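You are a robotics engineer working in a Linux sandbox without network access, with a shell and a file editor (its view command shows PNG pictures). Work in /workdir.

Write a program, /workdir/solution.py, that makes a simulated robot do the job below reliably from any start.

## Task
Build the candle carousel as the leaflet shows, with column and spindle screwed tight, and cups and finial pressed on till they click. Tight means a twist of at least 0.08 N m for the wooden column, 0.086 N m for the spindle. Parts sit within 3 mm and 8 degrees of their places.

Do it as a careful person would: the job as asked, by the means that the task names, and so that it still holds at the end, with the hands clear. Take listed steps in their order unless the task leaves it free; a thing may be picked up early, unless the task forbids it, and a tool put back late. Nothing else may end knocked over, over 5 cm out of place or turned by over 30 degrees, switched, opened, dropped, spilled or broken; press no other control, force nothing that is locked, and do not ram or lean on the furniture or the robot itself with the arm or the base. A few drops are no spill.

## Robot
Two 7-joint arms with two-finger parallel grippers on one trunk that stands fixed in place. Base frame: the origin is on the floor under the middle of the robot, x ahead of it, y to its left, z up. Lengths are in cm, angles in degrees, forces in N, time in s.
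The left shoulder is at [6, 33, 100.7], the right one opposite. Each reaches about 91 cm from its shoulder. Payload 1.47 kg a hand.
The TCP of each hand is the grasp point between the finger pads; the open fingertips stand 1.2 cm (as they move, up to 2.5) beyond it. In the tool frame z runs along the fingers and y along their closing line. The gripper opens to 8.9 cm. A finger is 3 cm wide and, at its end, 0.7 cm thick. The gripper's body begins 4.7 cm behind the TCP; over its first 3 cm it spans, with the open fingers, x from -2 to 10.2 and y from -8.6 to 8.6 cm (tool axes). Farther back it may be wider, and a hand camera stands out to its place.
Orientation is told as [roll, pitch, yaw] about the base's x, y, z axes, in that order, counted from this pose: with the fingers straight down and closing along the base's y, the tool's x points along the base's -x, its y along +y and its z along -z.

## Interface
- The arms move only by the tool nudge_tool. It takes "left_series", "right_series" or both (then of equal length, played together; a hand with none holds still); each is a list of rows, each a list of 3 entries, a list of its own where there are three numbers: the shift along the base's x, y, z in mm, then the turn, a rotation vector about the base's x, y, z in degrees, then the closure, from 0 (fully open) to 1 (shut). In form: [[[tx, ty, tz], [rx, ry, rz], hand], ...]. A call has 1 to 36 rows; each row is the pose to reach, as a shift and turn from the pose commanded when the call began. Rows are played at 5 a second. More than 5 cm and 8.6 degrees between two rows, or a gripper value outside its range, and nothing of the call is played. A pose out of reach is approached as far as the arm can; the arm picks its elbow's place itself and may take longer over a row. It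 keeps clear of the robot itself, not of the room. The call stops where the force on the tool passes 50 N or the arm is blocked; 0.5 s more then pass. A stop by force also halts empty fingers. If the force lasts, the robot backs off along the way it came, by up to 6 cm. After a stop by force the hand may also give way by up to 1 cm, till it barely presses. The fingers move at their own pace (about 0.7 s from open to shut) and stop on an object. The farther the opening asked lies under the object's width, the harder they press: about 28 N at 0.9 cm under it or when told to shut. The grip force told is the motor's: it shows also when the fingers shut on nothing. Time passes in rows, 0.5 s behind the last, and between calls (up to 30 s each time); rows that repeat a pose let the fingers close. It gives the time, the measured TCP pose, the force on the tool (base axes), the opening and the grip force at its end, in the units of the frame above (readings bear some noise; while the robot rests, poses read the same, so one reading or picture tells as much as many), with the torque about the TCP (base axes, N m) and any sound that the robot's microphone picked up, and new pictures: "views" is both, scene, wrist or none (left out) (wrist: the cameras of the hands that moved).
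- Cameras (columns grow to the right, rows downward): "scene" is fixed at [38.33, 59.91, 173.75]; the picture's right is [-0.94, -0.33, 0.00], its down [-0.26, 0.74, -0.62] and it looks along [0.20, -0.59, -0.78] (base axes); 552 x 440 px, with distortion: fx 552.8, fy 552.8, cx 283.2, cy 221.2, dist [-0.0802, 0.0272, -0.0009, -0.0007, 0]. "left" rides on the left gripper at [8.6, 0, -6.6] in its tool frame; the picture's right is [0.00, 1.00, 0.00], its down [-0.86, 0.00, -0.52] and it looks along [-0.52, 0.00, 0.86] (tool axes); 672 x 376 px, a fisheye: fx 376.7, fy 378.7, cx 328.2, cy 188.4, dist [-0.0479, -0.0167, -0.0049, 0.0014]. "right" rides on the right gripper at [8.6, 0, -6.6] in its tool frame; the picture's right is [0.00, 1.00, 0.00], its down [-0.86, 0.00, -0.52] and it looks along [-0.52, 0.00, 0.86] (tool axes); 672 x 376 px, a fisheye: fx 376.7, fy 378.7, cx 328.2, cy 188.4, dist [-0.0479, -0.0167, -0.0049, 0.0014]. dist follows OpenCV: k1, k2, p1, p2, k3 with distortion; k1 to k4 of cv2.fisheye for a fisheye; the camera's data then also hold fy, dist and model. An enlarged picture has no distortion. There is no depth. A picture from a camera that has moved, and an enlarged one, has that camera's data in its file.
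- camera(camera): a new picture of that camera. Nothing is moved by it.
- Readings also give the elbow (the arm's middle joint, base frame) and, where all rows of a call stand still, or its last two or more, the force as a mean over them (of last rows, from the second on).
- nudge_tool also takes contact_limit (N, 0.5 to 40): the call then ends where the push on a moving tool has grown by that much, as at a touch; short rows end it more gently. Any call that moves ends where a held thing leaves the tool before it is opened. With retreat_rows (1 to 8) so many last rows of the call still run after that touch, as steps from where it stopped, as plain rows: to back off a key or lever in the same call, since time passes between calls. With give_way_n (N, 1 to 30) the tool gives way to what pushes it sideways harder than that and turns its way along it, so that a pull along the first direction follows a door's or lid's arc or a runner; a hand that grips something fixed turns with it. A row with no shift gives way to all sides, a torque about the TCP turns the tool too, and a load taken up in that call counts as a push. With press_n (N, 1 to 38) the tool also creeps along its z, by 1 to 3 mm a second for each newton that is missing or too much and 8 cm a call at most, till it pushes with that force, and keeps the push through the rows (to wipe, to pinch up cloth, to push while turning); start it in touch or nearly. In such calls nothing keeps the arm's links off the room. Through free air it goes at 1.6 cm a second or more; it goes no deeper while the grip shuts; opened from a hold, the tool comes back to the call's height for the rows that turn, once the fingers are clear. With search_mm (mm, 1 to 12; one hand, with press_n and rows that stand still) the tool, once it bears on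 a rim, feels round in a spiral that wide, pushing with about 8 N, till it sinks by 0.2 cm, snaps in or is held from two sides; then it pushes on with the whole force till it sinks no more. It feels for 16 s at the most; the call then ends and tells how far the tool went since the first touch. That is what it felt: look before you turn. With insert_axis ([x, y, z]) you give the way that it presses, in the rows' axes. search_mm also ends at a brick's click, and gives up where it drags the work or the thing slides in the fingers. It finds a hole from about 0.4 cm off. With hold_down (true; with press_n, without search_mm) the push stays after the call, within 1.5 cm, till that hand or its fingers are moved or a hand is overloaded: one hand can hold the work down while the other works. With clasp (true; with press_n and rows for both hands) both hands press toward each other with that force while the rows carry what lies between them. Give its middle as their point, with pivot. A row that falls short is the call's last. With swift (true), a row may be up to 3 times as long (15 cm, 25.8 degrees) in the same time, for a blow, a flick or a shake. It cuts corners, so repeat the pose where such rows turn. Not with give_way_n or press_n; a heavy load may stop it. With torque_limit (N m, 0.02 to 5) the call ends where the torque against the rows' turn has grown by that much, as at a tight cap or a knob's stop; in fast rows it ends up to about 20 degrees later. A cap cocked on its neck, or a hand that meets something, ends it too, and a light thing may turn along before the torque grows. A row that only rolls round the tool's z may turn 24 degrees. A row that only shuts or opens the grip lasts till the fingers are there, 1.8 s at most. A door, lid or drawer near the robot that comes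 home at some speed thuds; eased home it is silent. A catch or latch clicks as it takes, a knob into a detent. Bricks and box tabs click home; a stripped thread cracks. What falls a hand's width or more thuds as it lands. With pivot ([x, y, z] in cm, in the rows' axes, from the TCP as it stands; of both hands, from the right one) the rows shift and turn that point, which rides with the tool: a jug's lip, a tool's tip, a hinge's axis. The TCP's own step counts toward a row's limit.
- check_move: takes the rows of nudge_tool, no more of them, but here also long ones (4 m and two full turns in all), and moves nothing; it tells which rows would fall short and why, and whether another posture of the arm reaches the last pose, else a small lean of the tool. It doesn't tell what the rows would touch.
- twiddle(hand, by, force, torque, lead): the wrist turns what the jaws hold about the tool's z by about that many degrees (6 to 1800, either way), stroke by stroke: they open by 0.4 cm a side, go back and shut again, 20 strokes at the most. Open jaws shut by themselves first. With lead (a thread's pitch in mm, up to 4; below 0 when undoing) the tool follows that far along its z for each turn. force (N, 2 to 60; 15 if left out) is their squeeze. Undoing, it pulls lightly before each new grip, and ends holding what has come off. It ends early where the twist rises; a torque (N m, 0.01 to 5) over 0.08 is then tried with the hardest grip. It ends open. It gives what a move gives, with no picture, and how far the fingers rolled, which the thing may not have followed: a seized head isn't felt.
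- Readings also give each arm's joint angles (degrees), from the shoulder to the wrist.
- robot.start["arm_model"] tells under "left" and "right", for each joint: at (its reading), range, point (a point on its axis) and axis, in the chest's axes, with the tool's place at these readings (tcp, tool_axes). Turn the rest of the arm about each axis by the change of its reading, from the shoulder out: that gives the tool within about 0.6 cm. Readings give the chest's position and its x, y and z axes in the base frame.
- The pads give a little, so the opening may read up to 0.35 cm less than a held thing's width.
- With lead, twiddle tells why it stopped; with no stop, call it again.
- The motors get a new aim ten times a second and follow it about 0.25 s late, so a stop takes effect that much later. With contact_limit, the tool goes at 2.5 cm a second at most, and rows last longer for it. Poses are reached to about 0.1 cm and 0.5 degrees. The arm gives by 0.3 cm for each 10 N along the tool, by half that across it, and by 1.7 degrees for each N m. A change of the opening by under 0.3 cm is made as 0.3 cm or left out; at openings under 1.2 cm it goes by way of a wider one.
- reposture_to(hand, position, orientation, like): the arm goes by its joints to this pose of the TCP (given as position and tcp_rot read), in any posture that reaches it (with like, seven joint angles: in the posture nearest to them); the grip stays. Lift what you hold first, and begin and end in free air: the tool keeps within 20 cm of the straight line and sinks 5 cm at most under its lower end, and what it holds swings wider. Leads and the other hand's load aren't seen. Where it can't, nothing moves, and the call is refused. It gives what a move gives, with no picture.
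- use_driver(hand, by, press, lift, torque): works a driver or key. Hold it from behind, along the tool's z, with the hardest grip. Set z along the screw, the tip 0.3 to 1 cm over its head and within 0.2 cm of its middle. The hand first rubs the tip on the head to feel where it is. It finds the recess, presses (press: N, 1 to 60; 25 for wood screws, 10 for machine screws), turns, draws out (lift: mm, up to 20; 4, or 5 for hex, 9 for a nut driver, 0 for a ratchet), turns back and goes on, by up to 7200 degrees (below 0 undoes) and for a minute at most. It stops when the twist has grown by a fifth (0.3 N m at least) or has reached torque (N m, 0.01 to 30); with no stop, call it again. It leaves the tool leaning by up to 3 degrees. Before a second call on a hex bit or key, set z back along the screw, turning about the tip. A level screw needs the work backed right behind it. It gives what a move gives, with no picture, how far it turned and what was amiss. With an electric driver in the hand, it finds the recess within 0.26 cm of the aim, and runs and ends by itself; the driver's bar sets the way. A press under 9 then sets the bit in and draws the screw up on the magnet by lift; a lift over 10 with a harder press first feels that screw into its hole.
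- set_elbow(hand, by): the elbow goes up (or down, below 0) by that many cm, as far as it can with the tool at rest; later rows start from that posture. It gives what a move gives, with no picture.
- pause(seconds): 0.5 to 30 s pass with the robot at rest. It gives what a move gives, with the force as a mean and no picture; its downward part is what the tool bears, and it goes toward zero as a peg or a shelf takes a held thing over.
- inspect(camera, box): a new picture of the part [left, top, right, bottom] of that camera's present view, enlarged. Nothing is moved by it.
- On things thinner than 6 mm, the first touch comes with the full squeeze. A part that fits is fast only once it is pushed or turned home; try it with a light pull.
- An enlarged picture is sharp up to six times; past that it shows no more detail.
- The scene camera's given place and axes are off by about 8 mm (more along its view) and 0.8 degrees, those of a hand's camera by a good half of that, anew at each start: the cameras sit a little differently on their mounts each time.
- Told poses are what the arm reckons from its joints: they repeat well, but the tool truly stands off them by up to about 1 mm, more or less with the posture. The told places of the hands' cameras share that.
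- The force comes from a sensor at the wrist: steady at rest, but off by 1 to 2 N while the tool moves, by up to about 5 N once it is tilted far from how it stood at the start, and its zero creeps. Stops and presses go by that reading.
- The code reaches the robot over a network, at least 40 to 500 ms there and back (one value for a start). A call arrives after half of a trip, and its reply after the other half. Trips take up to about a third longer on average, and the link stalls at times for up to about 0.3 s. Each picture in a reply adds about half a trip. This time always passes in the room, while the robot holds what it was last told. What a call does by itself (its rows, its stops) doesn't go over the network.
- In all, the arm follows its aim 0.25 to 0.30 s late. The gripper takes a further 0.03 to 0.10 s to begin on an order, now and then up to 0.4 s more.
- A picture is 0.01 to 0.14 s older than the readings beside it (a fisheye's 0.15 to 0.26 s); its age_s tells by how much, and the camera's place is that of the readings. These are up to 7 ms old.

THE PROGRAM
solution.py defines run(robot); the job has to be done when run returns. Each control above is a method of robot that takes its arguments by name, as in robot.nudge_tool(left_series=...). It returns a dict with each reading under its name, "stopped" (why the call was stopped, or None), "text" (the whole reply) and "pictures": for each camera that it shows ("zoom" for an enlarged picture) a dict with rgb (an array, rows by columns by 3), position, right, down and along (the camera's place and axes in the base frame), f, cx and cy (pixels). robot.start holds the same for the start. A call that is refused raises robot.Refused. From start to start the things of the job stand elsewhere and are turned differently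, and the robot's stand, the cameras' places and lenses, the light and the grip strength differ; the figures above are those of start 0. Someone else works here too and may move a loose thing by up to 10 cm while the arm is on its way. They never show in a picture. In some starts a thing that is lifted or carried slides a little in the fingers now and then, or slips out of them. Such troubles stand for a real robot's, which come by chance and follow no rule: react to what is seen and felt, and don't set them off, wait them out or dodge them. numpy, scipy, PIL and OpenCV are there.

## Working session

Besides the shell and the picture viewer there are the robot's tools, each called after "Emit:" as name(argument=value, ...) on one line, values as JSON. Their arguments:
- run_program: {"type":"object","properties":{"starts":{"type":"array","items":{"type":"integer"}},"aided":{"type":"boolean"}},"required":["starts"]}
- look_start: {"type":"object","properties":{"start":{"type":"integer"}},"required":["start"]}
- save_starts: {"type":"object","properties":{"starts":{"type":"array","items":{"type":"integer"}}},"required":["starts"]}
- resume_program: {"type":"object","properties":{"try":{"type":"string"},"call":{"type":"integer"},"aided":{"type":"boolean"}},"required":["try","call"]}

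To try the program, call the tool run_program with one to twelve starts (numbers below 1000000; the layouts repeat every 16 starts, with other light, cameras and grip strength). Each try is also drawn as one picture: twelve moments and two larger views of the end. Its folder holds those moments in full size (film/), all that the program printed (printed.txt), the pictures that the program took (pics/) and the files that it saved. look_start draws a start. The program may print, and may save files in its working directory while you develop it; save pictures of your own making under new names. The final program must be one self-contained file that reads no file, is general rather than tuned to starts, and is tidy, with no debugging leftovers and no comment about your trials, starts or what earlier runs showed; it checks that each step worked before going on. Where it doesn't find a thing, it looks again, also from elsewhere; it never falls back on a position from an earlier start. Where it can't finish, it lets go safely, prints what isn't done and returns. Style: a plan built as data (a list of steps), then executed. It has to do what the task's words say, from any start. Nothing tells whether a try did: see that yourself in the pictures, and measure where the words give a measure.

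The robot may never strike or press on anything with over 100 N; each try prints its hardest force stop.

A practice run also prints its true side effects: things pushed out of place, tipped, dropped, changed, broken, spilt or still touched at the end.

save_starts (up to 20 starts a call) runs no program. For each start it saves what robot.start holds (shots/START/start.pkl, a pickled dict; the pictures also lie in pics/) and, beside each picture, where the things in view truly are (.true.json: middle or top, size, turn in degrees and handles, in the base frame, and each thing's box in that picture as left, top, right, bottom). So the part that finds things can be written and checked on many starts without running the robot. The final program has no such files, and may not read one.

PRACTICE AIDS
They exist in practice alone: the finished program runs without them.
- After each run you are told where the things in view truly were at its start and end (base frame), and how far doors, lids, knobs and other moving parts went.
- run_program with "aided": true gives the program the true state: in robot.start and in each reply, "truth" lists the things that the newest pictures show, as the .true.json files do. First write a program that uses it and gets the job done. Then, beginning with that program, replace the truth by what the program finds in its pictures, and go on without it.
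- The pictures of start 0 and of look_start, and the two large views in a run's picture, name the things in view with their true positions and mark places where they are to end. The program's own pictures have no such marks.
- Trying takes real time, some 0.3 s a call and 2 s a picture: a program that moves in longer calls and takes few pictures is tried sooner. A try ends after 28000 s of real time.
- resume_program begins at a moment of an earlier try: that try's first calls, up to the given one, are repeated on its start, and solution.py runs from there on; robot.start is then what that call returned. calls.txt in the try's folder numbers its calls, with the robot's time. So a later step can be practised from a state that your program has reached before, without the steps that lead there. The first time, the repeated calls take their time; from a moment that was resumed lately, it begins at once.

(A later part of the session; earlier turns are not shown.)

Emit:
run_program(starts=[1,3,4,5,6,7,8,9,10,11,12,14], aided=true)

```text
start 1: the program ran to its end; ended at 1234 s after 422 calls; force stops 0; side effects: none; picture: runs/016_start1/film.png
truly, at the start (base frame, cm): carousel base middle [73.0, -7.2, 75.6], turned -88.0 degrees; slim candle middle [72.1, 11.8, 78.4], turned -90.0 degrees; wooden tree middle [54.4, 5.1, 77.2], turned -110.0 degrees; slim candle middle [72.0, 16.8, 78.4], turned -90.0 degrees; wooden tree middle [54.0, 12.9, 77.2], turned -103.0 degrees; slim candle middle [72.0, 21.8, 78.4], turned -90.0 degrees; wooden tree middle [59.4, 24.4, 77.2], turned -115.0 degrees; scalloped disc middle [78.2, -40.5, 74.4], turned -115.0 degrees; vane hub middle [78.3, -26.9, 75.7], turned -75.0 degrees; vane middle [53.9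, -39.7, 76.6], turned -111.0 degrees; vane middle [59.0, -41.6, 76.6], turned -111.0 degrees; vane middle [64.1, -43.6, 76.6], turned -111.0 degrees; vane middle [58.1, -28.8, 76.6], turned 69.0 degrees; vane middle [63.2, -30.8, 76.6], turned 69.0 degrees; vane middle [68.3, -32.8, 76.6], turned 69.0 degrees; candle cup middle [66.7, 11.7, 76.6], turned -90.0 degrees
truly, at the end (base frame, cm): carousel base middle [60.2, -2.8, 75.6], turned -92.0 degrees; slim candle middle [67.2, -3.0, 80.1], turned 179.0 degrees; wooden tree middle [54.7, -2.6, 78.4], turned -96.0 degrees; slim candle middle [56.9, 3.4, 80.1], turned -106.0 degrees; wooden tree middle [62.9, -7.7, 78.4], turned -118.0 degrees; slim candle middle [56.5, -8.8, 80.1], turned 178.0 degrees; wooden tree middle [63.2, 1.9, 78.4], turned -131.0 degrees; scalloped disc middle [60.2, -2.9, 84.5], turned -57.0 degrees; vane hub middle [60.2, -2.8, 97.6], turned -41.0 degrees; vane middle [53.3, -5.3, 97.5], turned -161.0 degrees; vane middle [58.9, -10.0, 97.5], turned -101.0 degrees; vane middle [65.8, -7.6, 97.5], turned -41.0 degrees; vane middle [54.7, 2.0, 97.5], turned 139.0 degrees; vane middle [61.6, 4.4, 97.5], turned 79.0 degrees; vane middle [67.2, -0.4, 97.5], turned 19.0 degrees; candle cup middle [67.2, -3.1, 76.4], turned 178.0 degrees

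start 3: the program ran to its end; ended at 102 s after 40 calls; force stops 0; side effects: none; picture: runs/016_start3/film.png
truly, at the start (base frame, cm): carousel base middle [65.7, -6.6, 75.6], turned -93.0 degrees; slim candle middle [79.3, 11.1, 78.4], turned -60.0 degrees; wooden tree middle [55.1, 7.8, 77.2], turned -123.0 degrees; slim candle middle [76.8, 15.5, 78.4], turned -60.0 degrees; wooden tree middle [54.1, 14.9, 77.2], turned -80.0 degrees; slim candle middle [74.3, 19.8, 78.4], turned -60.0 degrees; wooden tree middle [55.6, 19.9, 77.2], turned -97.0 degrees; scalloped disc middle [76.4, -36.6, 74.4], turned -72.0 degrees; vane hub middle [81.5, -25.9, 75.7], turned -72.0 degrees; vane middle [57.5, -43.0, 76.6], turned -83.0 degrees; vane middle [62.9, -42.3, 76.6], turned -83.0 degrees; vane middle [68.4, -41.7, 76.6], turned -83.0 degrees; vane middle [56.1, -31.5, 76.6], turned 97.0 degrees; vane middle [61.5, -30.8, 76.6], turned 97.0 degrees; vane middle [67.0, -30.2, 76.6], turned 97.0 degrees; candle cup middle [74.6, 8.4, 76.6], turned -60.0 degrees
truly, at the end (base frame, cm): carousel base middle [68.7, -14.9, 75.6], turned -93.0 degrees; slim candle middle [79.3, 11.1, 78.4], turned -60.0 degrees; wooden tree middle [55.1, 7.8, 77.2], turned -123.0 degrees; slim candle middle [76.8, 15.5, 78.4], turned -60.0 degrees; wooden tree middle [54.1, 14.9, 77.2], turned -80.0 degrees; slim candle middle [74.3, 19.8, 78.4], turned -60.0 degrees; wooden tree middle [55.6, 19.9, 77.2], turned -97.0 degrees; scalloped disc middle [76.4, -36.6, 74.4], turned -72.0 degrees; vane hub middle [81.5, -25.9, 75.7], turned -72.0 degrees; vane middle [57.5, -43.0, 76.6], turned -83.0 degrees; vane middle [62.9, -42.3, 76.6], turned -83.0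 degrees; vane middle [68.4, -41.7, 76.6], turned -83.0 degrees; vane middle [56.1, -31.5, 76.6], turned 97.0 degrees; vane middle [61.5, -30.8, 76.6], turned 97.0 degrees; vane middle [67.0, -30.2, 76.6], turned 97.0 degrees; candle cup middle [74.6, 8.4, 76.6], turned -60.0 degrees

start 4: the program ran to its end; ended at 549 s after 199 calls; force stops 0; side effects: none; picture: runs/016_start4/film.png
truly, at the start (base frame, cm): carousel base middle [65.1, -9.6, 75.6], turned -90.0 degrees; slim candle middle [74.9, 11.2, 78.4], turned -86.0 degrees; wooden tree middle [62.3, 6.9, 77.2], turned -117.0 degrees; slim candle middle [74.5, 16.2, 78.4], turned -86.0 degrees; wooden tree middle [54.0, 5.9, 77.2], turned -110.0 degrees; slim candle middle [74.2, 21.1, 78.4], turned -86.0 degrees; wooden tree middle [55.3, 13.9, 77.2], turned -99.0 degrees; scalloped disc middle [78.4, -41.4, 74.4], turned -92.0 degrees; vane hub middle [74.7, -25.5, 75.7], turned -96.0 degrees; vane middle [56.1, -43.3, 76.6], turned -88.0 degrees; vane middle [61.6, -43.1, 76.6], turned -88.0 degrees; vane middle [67.1, -42.8, 76.6], turned -88.0 degrees; vane middle [55.6, -31.7, 76.6], turned 92.0 degrees; vane middle [61.1, -31.5, 76.6], turned 92.0 degrees; vane middle [66.6, -31.3, 76.6], turned 92.0 degrees; candle cup middle [69.5, 10.8, 76.6], turned -86.0 degrees
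truly, at the end (base frame, cm): carousel base middle [59.9, -2.7, 75.6], turned -93.0 degrees; slim candle middle [74.9, 11.2, 78.4], turned -86.0 degrees; wooden tree middle [62.5, -7.6, 78.4], turned 135.0 degrees; slim candle middle [74.5, 16.2, 78.4], turned -86.0 degrees; wooden tree middle [54.3, -2.4, 78.4], turned -107.0 degrees; slim candle middle [74.2, 21.1, 78.4], turned -86.0 degrees; wooden tree middle [62.9, 2.0, 78.4], turned -116.0 degrees; scalloped disc middle [74.7, -49.5, 74.4], turned -96.0 degrees; vane hub middle [74.7, -25.5, 75.7], turned -96.0 degrees; vane middle [56.1, -43.3, 76.6], turned -88.0 degrees; vane middle [61.6, -43.1, 76.6], turned -88.0 degrees; vane middle [67.1, -42.8, 76.6], turned -88.0 degrees; vane middle [55.6, -31.7, 76.6], turned 92.0 degrees; vane middle [61.1, -31.5, 76.6], turned 92.0 degrees; vane middle [66.6, -31.3, 76.6], turned 92.0 degrees; candle cup middle [66.9, -3.0, 76.4], turned 177.0 degrees

start 5: the program ran to its end; ended at 622 s after 229 calls; force stops 0; side effects: none; picture: runs/016_start5/film.png
truly, at the start (base frame, cm): carousel base middle [68.7, -8.8, 75.6], turned -98.0 degrees; slim candle middle [74.4, 12.9, 78.4], turned -93.0 degrees; wooden tree middle [56.9, 7.2, 77.2], turned -70.0 degrees; slim candle middle [74.6, 17.9, 78.4], turned -93.0 degrees; wooden tree middle [62.5, 5.4, 77.2], turned -110.0 degrees; slim candle middle [74.9, 22.9, 78.4], turned -93.0 degrees; wooden tree middle [59.1, 13.7, 77.2], turned -63.0 degrees; scalloped disc middle [78.1, -38.1, 74.4], turned -117.0 degrees; vane hub middle [83.7, -27.2, 75.7], turned -104.0 degrees; vane middle [56.4, -39.2, 76.6], turned -86.0 degrees; vane middle [61.9, -38.8, 76.6], turned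 -86.0 degrees; vane middle [67.4, -38.5, 76.6], turned -86.0 degrees; vane middle [55.6, -27.6, 76.6], turned 94.0 degrees; vane middle [61.1, -27.3, 76.6], turned 94.0 degrees; vane middle [66.6, -26.9, 76.6], turned 94.0 degrees; candle cup middle [69.0, 13.2, 76.6], turned -93.0 degrees
truly, at the end (base frame, cm): carousel base middle [60.4, -2.4, 75.6], turned -102.0 degrees; slim candle middle [74.4, 12.9, 78.4], turned -93.0 degrees; wooden tree middle [64.1, 1.8, 78.4], turned -81.0 degrees; slim candle middle [74.6, 17.9, 78.4], turned -93.0 degrees; wooden tree middle [54.9, -1.2, 78.4], turned -61.0 degrees; slim candle middle [74.9, 22.9, 78.4], turned -93.0 degrees; wooden tree middle [62.1, -7.7, 78.4], turned -90.0 degrees; scalloped disc middle [60.4, -2.3, 84.5], turned -52.0 degrees; vane hub middle [83.7, -27.2, 75.7], turned -104.0 degrees; vane middle [56.4, -39.2, 76.6], turned -86.0 degrees; vane middle [61.9, -38.8, 76.6], turned -86.0 degrees; vane middle [67.4, -38.5, 76.6], turned -86.0 degrees; vane middle [55.6, -27.6, 76.6], turned 94.0 degrees; vane middle [61.1, -27.3, 76.6], turned 94.0 degrees; vane middle [66.6, -26.9, 76.6], turned 94.0 degrees; candle cup middle [67.2, -3.8, 76.4], turned 167.0 degrees

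start 6: the program ran to its end; ended at 611 s after 233 calls; force stops 0; side effects: none; picture: runs/016_start6/film.png
truly, at the start (base frame, cm): carousel base middle [73.6, -8.4, 75.6], turned -89.0 degrees; slim candle middle [75.8, 13.8, 78.4], turned -77.0 degrees; wooden tree middle [54.9, 2.7, 77.2], turned -71.0 degrees; slim candle middle [74.7, 18.7, 78.4], turned -77.0 degrees; wooden tree middle [61.5, 7.7, 77.2], turned -91.0 degrees; slim candle middle [73.6, 23.6, 78.4], turned -77.0 degrees; wooden tree middle [59.7, 17.7, 77.2], turned -93.0 degrees; scalloped disc middle [77.9, -37.6, 74.4], turned -79.0 degrees; vane hub middle [78.2, -25.5, 75.7], turned -78.0 degrees; vane middle [55.5, -41.8, 76.6], turned -91.0 degrees; vane middle [61.0, -41.9, 76.6], turned -91.0 degrees; vane middle [66.5, -42.0, 76.6], turned -91.0 degrees; vane middle [55.7, -30.2, 76.6], turned 89.0 degrees; vane middle [61.2, -30.3, 76.6], turned 89.0 degrees; vane middle [66.7, -30.4, 76.6], turned 89.0 degrees; candle cup middle [70.5, 12.7, 76.6], turned -77.0 degrees
truly, at the end (base frame, cm): carousel base middle [60.0, -2.7, 75.6], turned -90.0 degrees; slim candle middle [75.8, 13.8, 78.4], turned -77.0 degrees; wooden tree middle [62.8, 2.1, 78.4], turned -55.0 degrees; slim candle middle [74.7, 18.7, 78.4], turned -77.0 degrees; wooden tree middle [62.3, -7.4, 78.5], turned -105.0 degrees; slim candle middle [73.6, 23.6, 78.4], turned -77.0 degrees; wooden tree middle [54.4, -2.8, 78.4], turned -121.0 degrees; scalloped disc middle [60.0, -2.7, 84.5], turned -22.0 degrees; vane hub middle [78.2, -25.5, 75.7], turned -78.0 degrees; vane middle [55.5, -41.8, 76.6], turned -91.0 degrees; vane middle [61.0, -41.9, 76.6], turned -91.0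 degrees; vane middle [66.5, -42.0, 76.6], turned -91.0 degrees; vane middle [55.7, -30.2, 76.6], turned 89.0 degrees; vane middle [61.2, -30.3, 76.6], turned 89.0 degrees; vane middle [66.7, -30.4, 76.6], turned 89.0 degrees; candle cup middle [67.0, -2.7, 76.4], turned 179.0 degrees

start 7: the program ran to its end; ended at 517 s after 192 calls; force stops 0; side effects: none; picture: runs/016_start7/film.png
truly, at the start (base frame, cm): carousel base middle [65.4, -9.2, 75.6], turned -102.0 degrees; slim candle middle [74.3, 7.3, 78.4], turned -84.0 degrees; wooden tree middle [60.7, 8.4, 77.2], turned -54.0 degrees; slim candle middle [73.8, 12.3, 78.4], turned -84.0 degrees; wooden tree middle [53.1, 11.4, 77.2], turned -85.0 degrees; slim candle middle [73.3, 17.2, 78.4], turned -84.0 degrees; wooden tree middle [57.5, 19.9, 77.2], turned -84.0 degrees; scalloped disc middle [80.1, -40.2, 74.4], turned -100.0 degrees; vane hub middle [82.9, -27.7, 75.7], turned -99.0 degrees; vane middle [57.2, -43.0, 76.6], turned -82.0 degrees; vane middle [62.7, -42.3, 76.6], turned -82.0 degrees; vane middle [68.1, -41.6, 76.6], turned -82.0 degrees; vane middle [55.7, -31.5, 76.6], turned 98.0 degrees; vane middle [61.1, -30.8, 76.6], turned 98.0 degrees; vane middle [66.6, -30.1, 76.6], turned 98.0 degrees; candle cup middle [68.9, 6.8, 76.6], turned -84.0 degrees
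truly, at the end (base frame, cm): carousel base middle [60.1, -4.5, 75.6], turned -104.0 degrees; slim candle middle [74.3, 7.3, 78.4], turned -84.0 degrees; wooden tree middle [61.6, -9.9, 78.4], turned -31.0 degrees; slim candle middle [73.8, 12.3, 78.4], turned -84.0 degrees; wooden tree middle [63.9, -0.5, 78.4], turned -85.0 degrees; slim candle middle [73.3, 17.2, 78.4], turned -84.0 degrees; wooden tree middle [54.7, -3.1, 78.4], turned -114.0 degrees; scalloped disc middle [88.8, -39.4, 74.4], turned -103.0 degrees; vane hub middle [82.9, -27.7, 75.7], turned -99.0 degrees; vane middle [57.2, -43.0, 76.6], turned -82.0 degrees; vane middle [62.7, -42.3, 76.6], turned -82.0 degrees; vane middle [68.1, -41.6, 76.6], turned -82.0 degrees; vane middle [55.7, -31.5, 76.6], turned 98.0 degrees; vane middle [61.1, -30.8, 76.6], turned 98.0 degrees; vane middle [66.6, -30.1, 76.6], turned 98.0 degrees; candle cup middle [66.9, -6.2, 76.5], turned 166.0 degrees

start 8: the program ran to its end; ended at 1151 s after 420 calls; force stops 0; side effects: none; picture: runs/016_start8/film.png
truly, at the start (base frame, cm): carousel base middle [71.6, -9.8, 75.6], turned -98.0 degrees; slim candle middle [75.0, 13.1, 78.4], turned -82.0 degrees; wooden tree middle [55.1, 4.8, 77.2], turned -104.0 degrees; slim candle middle [74.3, 18.0, 78.4], turned -82.0 degrees; wooden tree middle [62.6, 5.2, 77.2], turned -79.0 degrees; slim candle middle [73.6, 23.0, 78.4], turned -82.0 degrees; wooden tree middle [56.5, 15.1, 77.2], turned -83.0 degrees; scalloped disc middle [76.2, -40.3, 74.4], turned -115.0 degrees; vane hub middle [78.3, -26.9, 75.7], turned -75.0 degrees; vane middle [55.7, -44.2, 76.6], turned -89.0 degrees; vane middle [61.2, -44.0, 76.6], turned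 -89.0 degrees; vane middle [66.7, -43.9, 76.6], turned -89.0 degrees; vane middle [55.5, -32.6, 76.6], turned 91.0 degrees; vane middle [61.0, -32.4, 76.6], turned 91.0 degrees; vane middle [66.5, -32.3, 76.6], turned 91.0 degrees; candle cup middle [69.6, 12.3, 76.6], turned -82.0 degrees
truly, at the end (base frame, cm): carousel base middle [59.8, -2.8, 75.6], turned -99.0 degrees; slim candle middle [66.8, -3.9, 80.1], turned -174.0 degrees; wooden tree middle [54.3, -2.0, 78.4], turned -82.0 degrees; slim candle middle [57.3, 3.7, 80.1], turned -112.0 degrees; wooden tree middle [61.9, -8.0, 78.4], turned 170.0 degrees; slim candle middle [55.5, -8.2, 80.1], turned -53.0 degrees; wooden tree middle [63.4, 1.5, 78.4], turned -106.0 degrees; scalloped disc middle [59.8, -2.8, 84.5], turned -47.0 degrees; vane hub middle [59.9, -2.8, 97.6], turned -50.0 degrees; vane middle [52.7, -4.1, 97.5], turned -170.0 degrees; vane middle [57.4, -9.7, 97.5], turned -110.0 degrees; vane middle [64.6, -8.4, 97.5], turned -50.0 degrees; vane middle [55.1, 2.8, 97.5], turned 130.0 degrees; vane middle [62.3, 4.1, 97.5], turned 70.0 degrees; vane middle [67.1, -1.5, 97.5], turned 10.0 degrees; candle cup middle [66.8, -3.9, 76.4], turned 172.0 degrees

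start 9: the program ran to its end; ended at 534 s after 202 calls; force stops 1, the hardest at 50 N; side effects: none; picture: runs/016_start9/film.png
truly, at the start (base frame, cm): carousel base middle [72.6, -9.2, 75.6], turned -95.0 degrees; slim candle middle [80.0, 10.8, 78.4], turned -75.0 degrees; wooden tree middle [53.5, -1.6, 77.2], turned -104.0 degrees; slim candle middle [78.6, 15.6, 78.4], turned -75.0 degrees; wooden tree middle [62.6, 5.3, 77.2], turned -66.0 degrees; slim candle middle [77.3, 20.5, 78.4], turned -75.0 degrees; wooden tree middle [60.5, 14.9, 77.2], turned -105.0 degrees; scalloped disc middle [76.5, -38.2, 74.4], turned -100.0 degrees; vane hub middle [77.1, -25.8, 75.7], turned -83.0 degrees; vane middle [54.2, -41.0, 76.6], turned -93.0 degrees; vane middle [59.7, -41.3, 76.6], turned -93.0 degrees; vane middle [65.2, -41.6, 76.6], turned -93.0 degrees; vane middle [54.9, -29.4, 76.6], turned 87.0 degrees; vane middle [60.4, -29.7, 76.6], turned 87.0 degrees; vane middle [65.9, -30.0, 76.6], turned 87.0 degrees; candle cup middle [74.8, 9.4, 76.6], turned -75.0 degrees
truly, at the end (base frame, cm): carousel base middle [60.0, -2.3, 75.6], turned -95.0 degrees; slim candle middle [80.0, 10.8, 78.4], turned -75.0 degrees; wooden tree middle [63.2, 2.2, 78.4], turned -110.0 degrees; slim candle middle [78.6, 15.6, 78.4], turned -75.0 degrees; wooden tree middle [54.4, -1.8, 78.4], turned -84.0 degrees; slim candle middle [77.3, 20.4, 78.4], turned -75.0 degrees; wooden tree middle [62.3, -7.4, 78.4], turned -125.0 degrees; scalloped disc middle [85.1, -41.6, 74.4], turned -97.0 degrees; vane hub middle [77.1, -25.8, 75.7], turned -83.0 degrees; vane middle [54.2, -41.0, 76.6], turned -93.0 degrees; vane middle [59.7,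 -41.3, 76.6], turned -93.0 degrees; vane middle [65.2, -41.6, 76.6], turned -93.0 degrees; vane middle [54.9, -29.4, 76.6], turned 87.0 degrees; vane middle [60.4, -29.7, 76.6], turned 87.0 degrees; vane middle [65.9, -30.0, 76.6], turned 87.0 degrees; candle cup middle [66.9, -2.9, 76.4], turned -96.0 degrees

start 10: the program ran to its end; ended at 713 s after 222 calls; force stops 0; side effects: none; picture: runs/016_start10/film.png
truly, at the start (base frame, cm): carousel base middle [65.8, -8.1, 75.6], turned -112.0 degrees; slim candle middle [73.9, 9.2, 78.4], turned -108.0 degrees; wooden tree middle [58.1, 8.2, 77.2], turned -74.0 degrees; slim candle middle [75.4, 14.0, 78.4], turned -108.0 degrees; wooden tree middle [58.2, 13.9, 77.2], turned -89.0 degrees; slim candle middle [76.9, 18.8, 78.4], turned -108.0 degrees; wooden tree middle [54.9, 20.6, 77.2], turned -72.0 degrees; scalloped disc middle [78.0, -38.1, 74.4], turned -52.0 degrees; vane hub middle [76.9, -27.2, 75.7], turned -74.0 degrees; vane middle [56.9, -41.1, 76.6], turned -88.0 degrees; vane middle [62.4, -40.9, 76.6], turned -88.0 degrees; vane middle [67.9, -40.8, 76.6], turned -88.0 degrees; vane middle [56.6, -29.5, 76.6], turned 92.0 degrees; vane middle [62.1, -29.3, 76.6], turned 92.0 degrees; vane middle [67.6, -29.2, 76.6], turned 92.0 degrees; candle cup middle [68.7, 10.8, 76.6], turned -108.0 degrees
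truly, at the end (base frame, cm): carousel base middle [60.1, -3.4, 75.6], turned -114.0 degrees; slim candle middle [73.9, 9.2, 78.4], turned -108.0 degrees; wooden tree middle [55.0, -1.1, 78.4], turned -36.0 degrees; slim candle middle [75.4, 14.0, 78.4], turned -108.0 degrees; wooden tree middle [60.8, -8.9, 78.4], turned -113.0 degrees; slim candle middle [76.9, 18.8, 78.4], turned -108.0 degrees; wooden tree middle [64.7, -0.1, 78.4], turned -97.0 degrees; scalloped disc middle [60.2, -3.4, 84.5], turned 6.0 degrees; vane hub middle [76.9, -27.2, 75.7], turned -74.0 degrees; vane middle [56.9, -41.1, 76.6], turned -88.0 degrees; vane middle [62.4, -40.9, 76.6], turned -88.0 degrees; vane middle [67.9, -40.8, 76.6], turned -88.0 degrees; vane middle [56.6, -29.5, 76.6], turned 92.0 degrees; vane middle [62.1, -29.3, 76.6], turned 92.0 degrees; vane middle [67.6, -29.2, 76.6], turned 92.0 degrees; candle cup middle [66.6, -6.2, 76.4], turned -174.0 degrees

start 11: the program ran to its end; ended at 741 s after 222 calls; force stops 0; side effects: none; picture: runs/016_start11/film.png
truly, at the start (base frame, cm): carousel base middle [65.8, -8.1, 75.6], turned -98.0 degrees; slim candle middle [77.4, 8.7, 78.4], turned -75.0 degrees; wooden tree middle [54.4, 7.1, 77.2], turned -87.0 degrees; slim candle middle [76.1, 13.5, 78.4], turned -75.0 degrees; wooden tree middle [54.6, 16.5, 77.2], turned -77.0 degrees; slim candle middle [74.8, 18.4, 78.4], turned -75.0 degrees; wooden tree middle [60.2, 16.5, 77.2], turned -100.0 degrees; scalloped disc middle [79.1, -41.6, 74.4], turned -94.0 degrees; vane hub middle [77.0, -25.6, 75.7], turned -75.0 degrees; vane middle [57.6, -42.8, 76.6], turned -80.0 degrees; vane middle [63.0, -41.9, 76.6], turned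 -80.0 degrees; vane middle [68.4, -41.0, 76.6], turned -80.0 degrees; vane middle [55.6, -31.4, 76.6], turned 100.0 degrees; vane middle [61.0, -30.5, 76.6], turned 100.0 degrees; vane middle [66.5, -29.5, 76.6], turned 100.0 degrees; candle cup middle [72.1, 7.3, 76.6], turned -75.0 degrees
truly, at the end (base frame, cm): carousel base middle [60.2, -2.8, 75.6], turned -102.0 degrees; slim candle middle [77.4, 8.7, 78.4], turned -75.0 degrees; wooden tree middle [54.7, -1.6, 78.4], turned -70.0 degrees; slim candle middle [76.1, 13.5, 78.4], turned -75.0 degrees; wooden tree middle [64.0, 1.3, 78.4], turned -91.0 degrees; slim candle middle [74.8, 18.4, 78.4], turned -75.0 degrees; wooden tree middle [61.9, -8.1, 78.4], turned -128.0 degrees; scalloped disc middle [60.2, -2.8, 84.5], turned -29.0 degrees; vane hub middle [77.0, -25.6, 75.7], turned -75.0 degrees; vane middle [57.6, -42.8, 76.6], turned -80.0 degrees; vane middle [63.0, -41.9, 76.6], turned -80.0 degrees; vane middle [68.4, -41.0, 76.6], turned -80.0 degrees; vane middle [55.6, -31.4, 76.6], turned 100.0 degrees; vane middle [61.0, -30.5, 76.6], turned 100.0 degrees; vane middle [66.5, -29.5, 76.6], turned 100.0 degrees; candle cup middle [67.0, -4.3, 76.4], turned -103.0 degrees

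start 12: the program ran to its end; ended at 185 s after 62 calls; force stops 0; side effects: none; picture: runs/016_start12/film.png
truly, at the start (base frame, cm): carousel base middle [70.2, -8.3, 75.6], turned -71.0 degrees; slim candle middle [73.0, 10.5, 78.4], turned -107.0 degrees; wooden tree middle [60.0, 8.7, 77.2], turned -89.0 degrees; slim candle middle [74.4, 15.3, 78.4], turned -107.0 degrees; wooden tree middle [61.6, 14.0, 77.2], turned -99.0 degrees; slim candle middle [75.8, 20.1, 78.4], turned -107.0 degrees; wooden tree middle [58.2, 24.7, 77.2], turned -79.0 degrees; scalloped disc middle [76.4, -39.7, 74.4], turned -110.0 degrees; vane hub middle [76.6, -26.8, 75.7], turned -80.0 degrees; vane middle [53.8, -41.9, 76.6], turned -91.0 degrees; vane middle [59.3, -42.0, 76.6], turned -91.0 degrees; vane middle [64.8, -42.1, 76.6], turned -91.0 degrees; vane middle [54.0, -30.3, 76.6], turned 89.0 degrees; vane middle [59.5, -30.4, 76.6], turned 89.0 degrees; vane middle [65.0, -30.5, 76.6], turned 89.0 degrees; candle cup middle [67.8, 12.1, 76.6], turned -107.0 degrees
truly, at the end (base frame, cm): carousel base middle [60.5, -2.8, 75.6], turned -72.0 degrees; slim candle middle [73.0, 10.5, 78.4], turned -107.0 degrees; wooden tree middle [60.0, 8.7, 77.2], turned -89.0 degrees; slim candle middle [74.4, 15.3, 78.4], turned -107.0 degrees; wooden tree middle [61.6, 14.0, 77.2], turned -99.0 degrees; slim candle middle [75.8, 20.1, 78.4], turned -107.0 degrees; wooden tree middle [61.6, 2.7, 78.4], turned -89.0 degrees; scalloped disc middle [76.4, -39.7, 74.4], turned -110.0 degrees; vane hub middle [76.6, -26.8, 75.7], turned -80.0 degrees; vane middle [53.8, -41.9, 76.6], turned -91.0 degrees; vane middle [59.3, -42.0, 76.6], turned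 -91.0 degrees; vane middle [64.8, -42.1, 76.6], turned -91.0 degrees; vane middle [54.0, -30.3, 76.6], turned 89.0 degrees; vane middle [59.5, -30.4, 76.6], turned 89.0 degrees; vane middle [65.0, -30.5, 76.6], turned 89.0 degrees; candle cup middle [67.8, 12.1, 76.6], turned -107.0 degrees

start 14: the program ran to its end; ended at 1288 s after 415 calls; force stops 0; side effects: none; picture: runs/016_start14/film.png
truly, at the start (base frame, cm): carousel base middle [69.5, -5.2, 75.6], turned -91.0 degrees; slim candle middle [72.8, 11.5, 78.4], turned -101.0 degrees; wooden tree middle [56.0, 3.9, 77.2], turned -73.0 degrees; slim candle middle [73.7, 16.4, 78.4], turned -101.0 degrees; wooden tree middle [55.9, 17.8, 77.2], turned -102.0 degrees; slim candle middle [74.6, 21.3, 78.4], turned -101.0 degrees; wooden tree middle [56.3, 23.3, 77.2], turned -120.0 degrees; scalloped disc middle [76.0, -39.9, 74.4], turned -86.0 degrees; vane hub middle [77.3, -27.2, 75.7], turned -75.0 degrees; vane middle [56.9, -34.1, 76.6], turned -88.0 degrees; vane middle [62.4, -34.0, 76.6], turned -88.0 degrees; vane middle [67.9, -33.8, 76.6], turned -88.0 degrees; vane middle [56.6, -22.5, 76.6], turned 92.0 degrees; vane middle [62.1, -22.4, 76.6], turned 92.0 degrees; vane middle [67.6, -22.2, 76.6], turned 92.0 degrees; candle cup middle [67.5, 12.5, 76.6], turned -101.0 degrees
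truly, at the end (base frame, cm): carousel base middle [60.3, -2.8, 75.6], turned -94.0 degrees; slim candle middle [67.2, -3.3, 80.1], turned 160.0 degrees; wooden tree middle [62.8, -7.8, 78.4], turned -63.0 degrees; slim candle middle [57.2, 3.6, 80.1], turned -124.0 degrees; wooden tree middle [63.4, 1.8, 78.4], turned -76.0 degrees; slim candle middle [56.4, -8.6, 80.1], turned -79.0 degrees; wooden tree middle [54.7, -2.4, 78.4], turned -139.0 degrees; scalloped disc middle [60.3, -2.7, 84.5], turned -13.0 degrees; vane hub middle [60.3, -2.8, 97.6], turned -13.0 degrees; vane middle [55.2, -8.1, 97.5], turned -133.0 degrees; vane middle [62.4, -9.8, 97.5], turned -73.0 degrees; vane middle [67.4, -4.5, 97.5], turned -13.0 degrees; vane middle [53.1, -1.1, 97.5], turned 167.0 degrees; vane middle [58.2, 4.3, 97.5], turned 107.0 degrees; vane middle [65.3, 2.6, 97.5], turned 47.0 degrees; candle cup middle [67.3, -3.3, 76.4], turned 175.0 degrees
```

```bash
cd /workdir && ./sm '016_*' | grep -E '####|Stopped|LEFT|OOR|end|Error|thud|finial' | cut -c1-260
```

```text
##### 016_start1
27 finial #393: 4.0 (345,20) lowered [0.02 0.05 0.61] <snap> pressed 22 [-0.04 0.02 -0.39] check finial [0.01 -0.04 0.03] 1.1 0.91
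== end real 1621 cpu 49 pics 98
##### 016_start10
17 candle 1 #219: Stopped: the left hand can't reach the candle or its place. Not done: candle 1,candle 2,candle 3,hub,vane 1,vane 2,vane 3,vane 4,vane 5,vane 6,finial,
== end real 1025 cpu 29 pics 52
##### 016_start11
16 spindle #199: 4.8 (75,0) lowered [-0.01 0.03 0.6] tw1060 tw1080 tw20 Stopped: the column can't be made out. Not done: spindle,candle 1,candle 2,candle 3,hub,vane 1,vane 2,vane 3,vane 4,vane 5,vane 6,finial,hands clear
== end real 1030 cpu 29 pics 52
##### 016_start12
7 tree 1 #41: 4.8 (345,0) lowered [0.02 -0.01 0.57] felt [0.34 1.24 0.] Stopped: the base can't be made out. Not done: tree 1,tree 2,tree 3,base to the work site,cup 1,cup 2,cup 3,column,disc,spindle,candle 1,candle 2,cand
== end real 220 cpu 13 pics 19
##### 016_start14
27 finial #387: 4.8 (345,0) lowered [0.08 0.09 0.78] felt [-0.15 -0.12 0.01] <snap> pressed 17 [-0.23 -0.16 -0.35] check finial [0.08 -0.01 -0.06] 0.9 0.91
== end real 1640 cpu 47 pics 96
##### 016_start3
6 base within reach #34: 4.8 (30,0) Stopped: the base is not where it was. Not done: base within reach,tree 1,tree 2,tree 3,base to the work site,cup 1,cup 2,cup 3,column,disc,spindle,ca
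== end real 141 cpu 12 pics 16
##### 016_start4
15 disc #193: 4.32 (315,10) Stopped: the disc is not where it was. Not done: disc,spindle,candle 1,candle 2,candle 3,hub,vane 1,vane 2,vane 3,vane 4,vane 5,vane 6,finial,hands cl
== end real 696 cpu 27 pics 45
##### 016_start5
16 spindle #207: 4.6 (90,5) lowered [-0.03 -0.01 1.03] felt [0.14 -0.16 0.9] <thud> Stopped: the spindle has slipped out of the left hand. Not done: spindle,candle 1,candle 2,candle 3,hub,vane 1,vane 2,vane 3,vane 4,vane 5,vane 6,fini
== end real 774 cpu 27 pics 51
##### 016_start6
16 spindle #211: 4.8 (75,0) lowered [-0.02 -0.1 1.18] felt [-0.03 -0.32 1.1] Stopped: the spindle has slipped out of the left hand. Not done: spindle,candle 1,candle 2,candle 3,hub,vane 1,vane 2,vane 3,vane 4,vane 5,vane 6,fini
== end real 769 cpu 28 pics 51
##### 016_start7
15 disc #182: 4.19 (15,15) Stopped: the fingers did not close on the disc. Not done: disc,spindle,candle 1,candle 2,candle 3,hub,vane 1,vane 2,vane 3,vane 4,vane 5,vane 6,finial
== end real 693 cpu 25 pics 44
##### 016_start8
27 finial #387: 2.59 (0,30) lowered [0.01 0.05 0.26] <snap> pressed 34 [-0.04 -0.01 -0.33] check finial [0. -0.02 0.1] 0.7 0.87
== end real 1546 cpu 50 pics 96
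##### 016_start9
15 disc #193: 4.53 (45,5) Stopped: the fingers did not close on the disc. Not done: disc,spindle,candle 1,candle 2,candle 3,hub,vane 1,vane 2,vane 3,vane 4,vane 5,vane 6,finial
== end real 691 cpu 29 pics 45
```

```bash
cd /workdir && for s in 4 7 9; do ./lg 016_start$s 'step 15' 210 | grep -v Stopped; done; ./lg 016_start3 'step 6' 210 | grep -v Stopped; grep -n 'stopped in row' runs/016_start9/printed.txt | grep -v -E 'touch|sank' | cut -c1-400
```

```text
== step 15 disc call 193 real 678 cpu 26
 #194 nudge left_se=36 t 540.6 [58.87,44.29,103.63] [-0.2,-0.2,-168.0] F [-0.4,0.4,-0.2] T [-0.06,-0.06,0.0] g 3.56 q [-9,12,-4,90,1,78,0]
 plan disc 4.32 (315,10)
 #195 nudge right_s=27 t 547.6 [78.44,-41.41,80.57] [0.2,10.1,133.3] F [1.0,-0.2,-0.1] T [0.02,0.14,-0.01] g 8.2 q [4,60,-16,55,9,58,39]
 fit102 v[44] disc [78.52 -41.47 74.] d [0. 0. 0.] [0. 0. 0.] q 0.00 seen 0.00 
== end real 696 cpu 27 pics 45 
== step 15 disc call 182 real 671 cpu 24
 #183 nudge left_se=36 t 502.1 [58.86,44.27,103.69] [0.1,0.2,-168.1] F [0.3,0.4,0.6] T [-0.07,0.04,0.0] g 3.55 stops so far: 1 q [-2,12,-11,90,2,77,-2]
 #184 nudge left_se=1 t 503.1 [58.85,44.24,103.69] [0.0,0.2,-168.1] F [0.5,0.4,0.6] T [-0.07,0.06,-0.01] g 3.55 stops so far: 1 q [-2,12,-11,91,2,77,-2]
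 plan disc 4.19 (15,15)
 #185 nudge right_s=28 t 510.4 [80.06,-40.28,80.51] [0.1,15.5,-174.6] F [0.2,0.2,-0.6] T [-0.03,0.01,-0.01] g 8.19 stops so far: 1 q [-2,56,-7,64,12,45,-18]
 fit98 v[43] disc [80.14 -40.21 73.82] d [-0.01 0.08 -0.18] [0. -0. -0.7] q 0.88 seen 1.00 TRUE dxy [0.04 -0.01] z [74.0,74.9] yaw -100.0 tilt 0
 #187 nudge right_s=1 t 512.3 [80.08,-40.29,80.4] [-0.1,14.8,-175.1] F [0.0,-0.1,-0.8] T [0.0,-0.02,0.0] g 6.98 stops so far: 1 q [-2,57,-7,63,12,46,-17]
 #188 nudge right_s=8 contact=6 t 514.6 [80.12,-40.25,76.42] [-0.1,14.8,-175.1] F [0.1,-0.3,-0.7] T [0.04,-0.03,0.03] g 6.98 stops so far: 1 q [-2,60,-6,63,12,43,-18]
 #189 nudge right_s=2 t 516.3 [80.09,-40.26,76.71] [0.0,15.0,-175.1] F [-1.2,0.0,4.5] T [0.0,0.07,0.0] g 0.0 stops so far: 1 q [-2,60,-6,63,12,42,-18]
== end real 693 cpu 25 pics 44 
== step 15 disc call 193 real 673 cpu 28
 #194 nudge left_se=35 t 521.7 [58.86,44.24,103.69] [-0.1,-0.2,-168.1] F [-0.4,-0.2,0.1] T [0.02,-0.05,-0.02] g 3.56 stops so far: 1,the hardest at 50 N q [-8,12,-4,90,1,78,-1]
 plan disc 4.53 (45,5)
 #195 nudge right_s=26 t 528.4 [76.3,-38.23,80.48] [-0.2,5.3,-144.7] F [0.1,0.2,0.9] T [-0.05,0.02,-0.02] g 8.2 stops so far: 1,the hardest at 50 N q [-6,56,1,61,3,60,-42]
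 fit101 v[44] disc [76.25 -38.4 73.84] d [-0.13 -0.1 -0.16] [0. -0. -0.7] q 0.86 seen 1.00 TRUE dxy [-0.25 -0.2] z [74.0,74.9] yaw -100.0 tilt 0
 #197 nudge right_s=1 t 529.5 [76.29,-38.29,80.26] [0.1,4.9,-145.2] F [0.1,-0.2,1.1] T [0.01,0.02,-0.02] g 7.0 stops so far: 1,the hardest at 50 N q [-6,56,1,61,3,60,-41]
 #198 nudge right_s=8 contact=6 t 531.7 [76.31,-38.34,76.19] [0.1,4.9,-145.2] F [0.2,0.2,0.9] T [-0.05,0.04,-0.02] g 7.0 stops so far: 1,the hardest at 50 N q [-6,59,1,61,3,56,-42]
 #199 nudge right_s=2 t 533.3 [76.33,-38.28,76.48] [0.1,5.1,-145.1] F [-0.8,1.0,4.0] T [0.07,0.07,-0.03] g 0.0 stops so far: 1,the hardest at 50 N q [-6,59,1,62,3,56,-42]
== end real 691 cpu 29 pics 45 
== step 6 base within reach call 34 real 116 cpu 11
 #35 nudge left_se=20 t 93.3 [58.74,44.27,103.71] [0.0,0.0,-167.6] F [0.2,-0.2,-0.2] T [0.04,0.04,-0.01] g 8.87 q [-19,12,7,91,-2,78,2]
 plan base 4.8 (30,0)
 #36 nudge right_s=36 t 101.6 [65.76,-6.77,82.71] [0.0,-0.4,-153.4] F [0.0,-0.2,0.2] T [0.02,0.01,0.0] g 3.09 q [22,45,3,75,-2,60,-2]
 fit65 v[15] base [65.97 -6.53 74.] d [0.23 0.14 0.] [-0. 0. 0.8] q 0.04 seen 0.79 
== end real 141 cpu 12 pics 16 
183:  #122 nudge left_se=3 t 312.3 [66.99, -2.9, 78.99] [0.7, 10.1, 146.4] F [-2.6, 0.5, 1.6] T [0.07, -0.03, 0.02] g 1.96 heard: snap stops so far: 1, the hardest at 50 N stopped in row 3 (left hand): the force on the tool passed its limit at 50 N (the readings are from after the stop); the commanded pose is now the measured one q [21, 53, 14, 72, -13, 47, 3]
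```

```bash
cd /workdir && ./lg 016_start9 'step 11' 150 | sed -n '/lowered/,/check/p' | head -16; grep -n -m1 'stops so far' runs/016_start7/printed.txt | cut -c1-420; ./sm '016_*' | grep -E '####| cup |column|spindle' | sed 's/lowered/lo/; s/check [a-z]*/ck/; s/Not done.*//; s/#[0-9]*: [0-9.]*//' | cut -c1-150
```

```text
 lowered [0.04 -0.06 1.02]
 #116 nudge left_se=3 t 289.7 [67.18,-3.3,79.98] [0.1,9.9,146.2] F [0.3,-1.8,3.1] T [-0.03,-0.04,0.01] g 1.96 q [21,53,14,70,-14,49,3]
 #117 nudge left_se=3 t 290.9 [67.15,-3.26,79.9] [0.3,10.2,146.2] F [2.3,-2.1,5.0] T [-0.06,-0.12,0.01] g 1.96 q [21,53,14,71,-14,48,3]
 #118 nudge left_se=10 press_n=6 search_=2 insert_=[0,0,-1] t 307.7 [67.19,-3.11,79.61] [1.0,10.2,147.6] F [-2.3,-3.9,6.3] T [-0.11,0.01,0.0] g 1.96 t
 #119 nudge left_se=3 t 308.9 [67.25,-3.02,79.62] [1.0,9.6,146.6] F [-1.8,-2.3,1.7] T [-0.1,0.03,0.01] g 1.96 q [21,53,14,70,-13,49,3]
 felt [0.05 0.19 0.54]
 #120 nudge left_se=3 t 310.0 [67.18,-3.05,79.59] [0.1,10.6,145.7] F [-2.0,-2.6,9.8] T [-0.08,0.04,0.01] g 1.96 q [21,52,14,72,-14,47,3]
 #121 nudge left_se=3 t 311.2 [67.17,-3.04,79.51] [0.2,10.5,146.4] F [-1.7,-2.3,14.6] T [-0.1,-0.01,0.0] g 1.96 q [21,52,14,72,-13,47,3]
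 #122 nudge left_se=3 t 312.3 [66.99,-2.9,78.99] [0.7,10.1,146.4] F [-2.6,0.5,1.6] T [0.07,-0.03,0.02] g 1.96 heard: snap stops so far: 1,the hardest 
 #123 nudge left_se=3 t 313.5 [66.94,-2.9,78.98] [0.2,11.0,146.4] F [0.5,-0.6,16.6] T [0.06,0.14,-0.01] g 1.96 stops so far: 1,the hardest at 50 N q [
 #124 nudge left_se=3 t 314.7 [66.97,-2.92,78.98] [0.2,10.3,146.4] F [-2.1,0.6,6.4] T [-0.01,0.02,0.01] g 1.96 stops so far: 1,the hardest at 50 N q [
 #125 nudge left_se=3 t 315.9 [66.95,-2.91,78.99] [0.1,10.6,146.4] F [0.6,-0.8,-1.4] T [-0.01,0.04,0.01] g 1.96 stops so far: 1,the hardest at 50 N q 
 pressed 22 [-0.15 0.32 -0.09]
 #126 nudge left_se=2 t 317.1 [67.0,-2.97,79.06] [0.1,10.6,146.4] F [0.1,0.1,0.0] T [-0.03,0.0,0.0] g 3.28 stops so far: 1,the hardest at 50 N q [21,5
 #127 nudge left_se=8 t 319.3 [67.0,-2.94,83.03] [0.1,10.6,146.4] F [-0.2,0.0,0.0] T [-0.01,-0.03,-0.01] g 3.32 stops so far: 1,the hardest at 50 N q 
 fit84 v[31] cup [66.96 -2.94 75.11] d [-0.02 0.08 0.13] [0.9 0.8 0.] q 0.94 seen 1.00 TRUE dxy [-0.04 0.05] z [75.0,77.8] yaw -94.0 tilt 0
173:  #113 nudge left_se=3 t 275.4 [66.94, -5.89, 78.91] [0.1, 7.6, 137.4] F [0.8, 0.7, 1.4] T [-0.05, 0.1, 0.0] g 1.95 stops so far: 1 stopped in row 3 (left hand): the arm was blocked; the commanded pose is now the measured one q [22, 60, 19, 59, -17, 56, -3]
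##### 016_start1
11 cup 1  (150,10) lo [0.06 -0.04 1.17] felt [-0.06 0.02 0.65] <snap> pressed 22 [-0.14 0.07 0.] ck [-0.05 0.13 0.19] 0.8 0.96
12 cup 2  (75,0) lo [0.07 -0.07 1.05] felt [0.16 -0.06 0.6] <snap> pressed 22 [0.18 -0.08 -0.04] ck [0.07 0. 0.12] 0.9 0.93
13 cup 3  (150,0) lo [0.04 -0.09 0.83] <snap> pressed 22 [-0.03 -0.07 -0.24] ck [-0.17 0.13 -0.13] 1.1 0.94
14 column  (75,0) lo [-0.08 -0.08 0.27] tw1030 ck [-0.02 -0.02 0.07] 0.6 0.9
16 spindle  (90,0) lo [-0.03 0. 0.69] tw1070 tw1070 tw21 ck [-0.06 -0.05 -0.01] 0.6 0.95
##### 016_start10
11 cup 1  (150,10) lo [0.02 -0.06 1.08] felt [0.02 -0.06 0.48] <snap> pressed 17 [-0.08 -0.02 -0.04] ck [-0.08 -0.07 0.06] 0.5 0.94
12 cup 2  (90,0) lo [0.01 -0.01 0.95] <snap> pressed 17 [-0.02 0.08 -0.15] ck [0.01 0.03 0.04] 0.5 0.94
13 cup 3  (150,0) lo [0.05 -0.01 0.92] <snap> pressed 17 [-0.04 0.05 -0.13] ck [-0.03 0. 0.03] 0.8 0.94
14 column  (105,0) lo [0.02 -0.04 0.35] tw1070 tw1 ck [0.02 0. 0.07] 0.2 0.89
16 spindle  (105,10) lo [0.01 0.02 0.73] tw1060 tw1080 tw21 ck [-0.03 0.02 0.01] 0.6 0.96
##### 016_start11
11 cup 1  (60,5) lo [0.04 -0.06 0.99] felt [-0.06 0.08 0.59] <snap> pressed 17 [-0.17 0.12 0.1] ck [-0.05 0.04 0.15] 0.4 0.94
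12 cup 2  (315,10) lo [0.1 0.03 0.96] felt [0.13 0.05 0.62] <snap> pressed 17 [0.11 0.06 0.06] ck [0.05 0.03 0.08] 0.4 0.92
13 cup 3  (150,0) lo [0.06 -0.01 1.18] felt [-0.13 0.13 0.66] <snap> pressed 17 [-0.14 0.11 0.12] ck [-0.21 0.15 0.07] 0.4 0.94
14 column  (60,0) lo [0.07 0. 0.35] tw1070 tw1 ck [0.03 -0.01 0.09] 0.3 0.89
16 spindle  (75,0) lo [-0.01 0.03 0.6] tw1060 tw1080 tw20 Stopped: the column can't be made out. 
##### 016_start12
7 tree 1  (345,0) lo [0.02 -0.01 0.57] felt [0.34 1.24 0.] Stopped: the base can't be made out. 
##### 016_start14
11 cup 1  (150,10) lo [0.01 0. 0.97] felt [0.04 0.02 0.48] <snap> pressed 17 [-0.11 0.1 -0.03] ck [-0.06 0.12 0.09] 0.8 0.93
12 cup 2  (90,0) lo [0.11 -0.07 0.98] felt [0.17 0.05 0.62] <snap> pressed 17 [0.17 0.13 -0.01] ck [0.1 0.07 0.06] 0.8 0.91
13 cup 3  (150,0) lo [0.01 0. 0.84] <snap> pressed 17 [-0.12 0.11 -0.27] ck [-0.15 0.14 -0.15] 1.2 0.92
14 column  (105,0) lo [0.07 -0.04 0.99] felt [-0.32 -0.02 0.26] tw1029 ck [-0. -0.01 0.07] 0.7 0.91
16 spindle  (90,5) lo [0.02 -0.1 1.67] felt [0.02 -0.02 1.68] tw1080 tw1080 tw17 ck [-0.07 0.06 0.06] 0.3 0.97
##### 016_start3
6 base within reach  (30,0) Stopped: the base is not where it was. 
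##### 016_start4
11 cup 1  (150,10) lo [0.02 -0.04 1.1] felt [-0.01 -0.02 0.56] <snap> pressed 17 [-0.03 0.02 0.01] ck [-0.03 0.05 0.21] 0.2 0.95
12 cup 2  (315,10) lo [-0.02 0. 1.06] felt [-0.15 0.1 0.47] <snap> pressed 26 [-0.14 0.1 -0.08] ck [-0.02 0.01 0.11] 1.2 0.94
13 cup 3  (150,0) lo [0.05 -0.01 0.96] felt [0.04 -0.01 0.49] <snap> pressed 17 [-0.06 0.04 -0.1] ck [-0.18 0.12 -0.06] 0.5 0.94
14 column  (75,0) lo [0.04 -0.02 0.31] tw1030 ck [-0. -0.02 0.08] 0.1 0.89
15 disc  (315,10) Stopped: the disc is not where it was. 
##### 016_start5
11 cup 1  (150,10) lo [0.04 0.02 1.04] felt [-0.01 0.35 0.59] <snap> pressed 22 [0.02 0.28 0.08] ck [-0.07 0.25 0.08] 0.5 0.96
12 cup 2  (75,0) lo [0.03 -0.1 1.06] felt [0.11 0.32 0.66] <snap> pressed 17 [0.17 0.38 0.14] ck [0.04 0.04 0.06] 1.3 0.95
13 cup 3  (150,0) lo [0.08 -0.11 0.78] <snap> pressed 17 [0.06 -0.09 -0.01] ck [-0.15 0.03 -0.16] 0.8 0.95
14 column  (75,0) lo [0. -0.08 0.28] tw1070 tw1 ck [-0. -0.04 0.02] 0.8 0.88
16 spindle  (90,5) lo [-0.03 -0.01 1.03] felt [0.14 -0.16 0.9] <thud> Stopped: the spindle has slipped out of the left hand. 
##### 016_start6
11 cup 1  (150,10) lo [0.04 -0.04 1.04] felt [0.13 0.3 0.59] <snap> pressed 22 [-0. 0.37 0.02] ck [-0.05 0.27 0.1] 0.4 0.95
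12 cup 2  (315,10) lo [-0.05 -0.01 1.12] felt [-0.32 0.06 0.58] pressed 42 [-0.39 0.11 0.36] ck [-0.24 -0.02 0.57] 2.0 0.78
13 cup 3  (150,0) lo [-0.02 -0.02 0.9] <snap> pressed 17 [-0.13 0.09 -0.18] ck [0.01 0.04 0.05] 0.9 0.94
14 column  (75,0) lo [0.01 -0.08 0.37] tw1039 ck [-0.03 -0.01 0.04] 0.7 0.9
16 spindle  (75,0) lo [-0.02 -0.1 1.18] felt [-0.03 -0.32 1.1] Stopped: the spindle has slipped out of the left hand. 
##### 016_start7
11 cup 1  (150,10) lo [0.04 -0.02 1.11] felt [-0.03 0.04 0.45] <snap> pressed 34 [-0.1 0.14 -0.38] ck [-0.07 0.07 0.16] 1.3 0.94
12 cup 2  (315,10) lo [0.08 -0.03 0.97] felt [-0.01 0.02 0.55] <snap> pressed 17 [0.04 -0.01 0.05] ck [0.03 0.03 0.11] 1.6 0.95
13 cup 3  (150,0) lo [-0.01 0.03 0.89] <snap> pressed 22 [-0.01 0.05 -0.25] ck [-0.03 0.02 0.] 0.2 0.94
14 column  (75,0) lo [-0.03 -0.02 0.28] tw1070 tw1 ck [0.02 -0.01 0.02] 0.1 0.92
15 disc  (15,15) Stopped: the fingers did not close on the disc. 
##### 016_start8
11 cup 1  (150,10) lo [0.02 -0.02 1.06] felt [0.02 0.03 0.47] <snap> pressed 17 [-0.07 0.1 -0.08] ck [-0.05 0.07 0.12] 0.5 0.95
12 cup 2  (315,10) lo [0.09 -0.06 1.] <snap> pressed 26 [-0.07 0.07 -0.09] ck [0.01 0.03 0.1] 0.9 0.93
13 cup 3  (150,0) lo [0.1 -0.05 0.89] <snap> pressed 22 [0.04 -0.05 -0.12] ck [-0.03 0.01 -0.02] 0.8 0.92
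14 column  (75,0) lo [-0. 0.07 0.32] tw1031 ck [0. -0.04 0.1] 0.2 0.91
16 spindle  (75,0) lo [-0.02 0.01 0.72] tw1080 tw1080 tw1 ck [-0.06 -0.01 0.02] 0.3 0.96
##### 016_start9
11 cup 1  (60,10) lo [0.04 -0.06 1.02] felt [0.05 0.19 0.54] <snap> pressed 22 [-0.15 0.32 -0.09] ck [-0.05 0.25 0.06] 0.5 0.94
12 cup 2  (60,0) lo [0.06 -0.12 1.06] felt [-0.05 -0.21 0.57] <snap> pressed 17 [-0.19 -0.14 0.02] ck [-0.2 -0.1 0.06] 0.9 0.93
13 cup 3  (150,0) lo [0.01 -0.07 0.88] <snap> pressed 26 [-0.03 -0.07 -0.32] ck [-0.1 0.06 -0.08] 1.2 0.93
14 column  (60,0) lo [-0.02 -0.08 0.34] tw1030 ck [-0.01 -0.02 0.08] 0.6 0.9
15 disc  (45,5) Stopped: the fingers did not close on the disc. 
```

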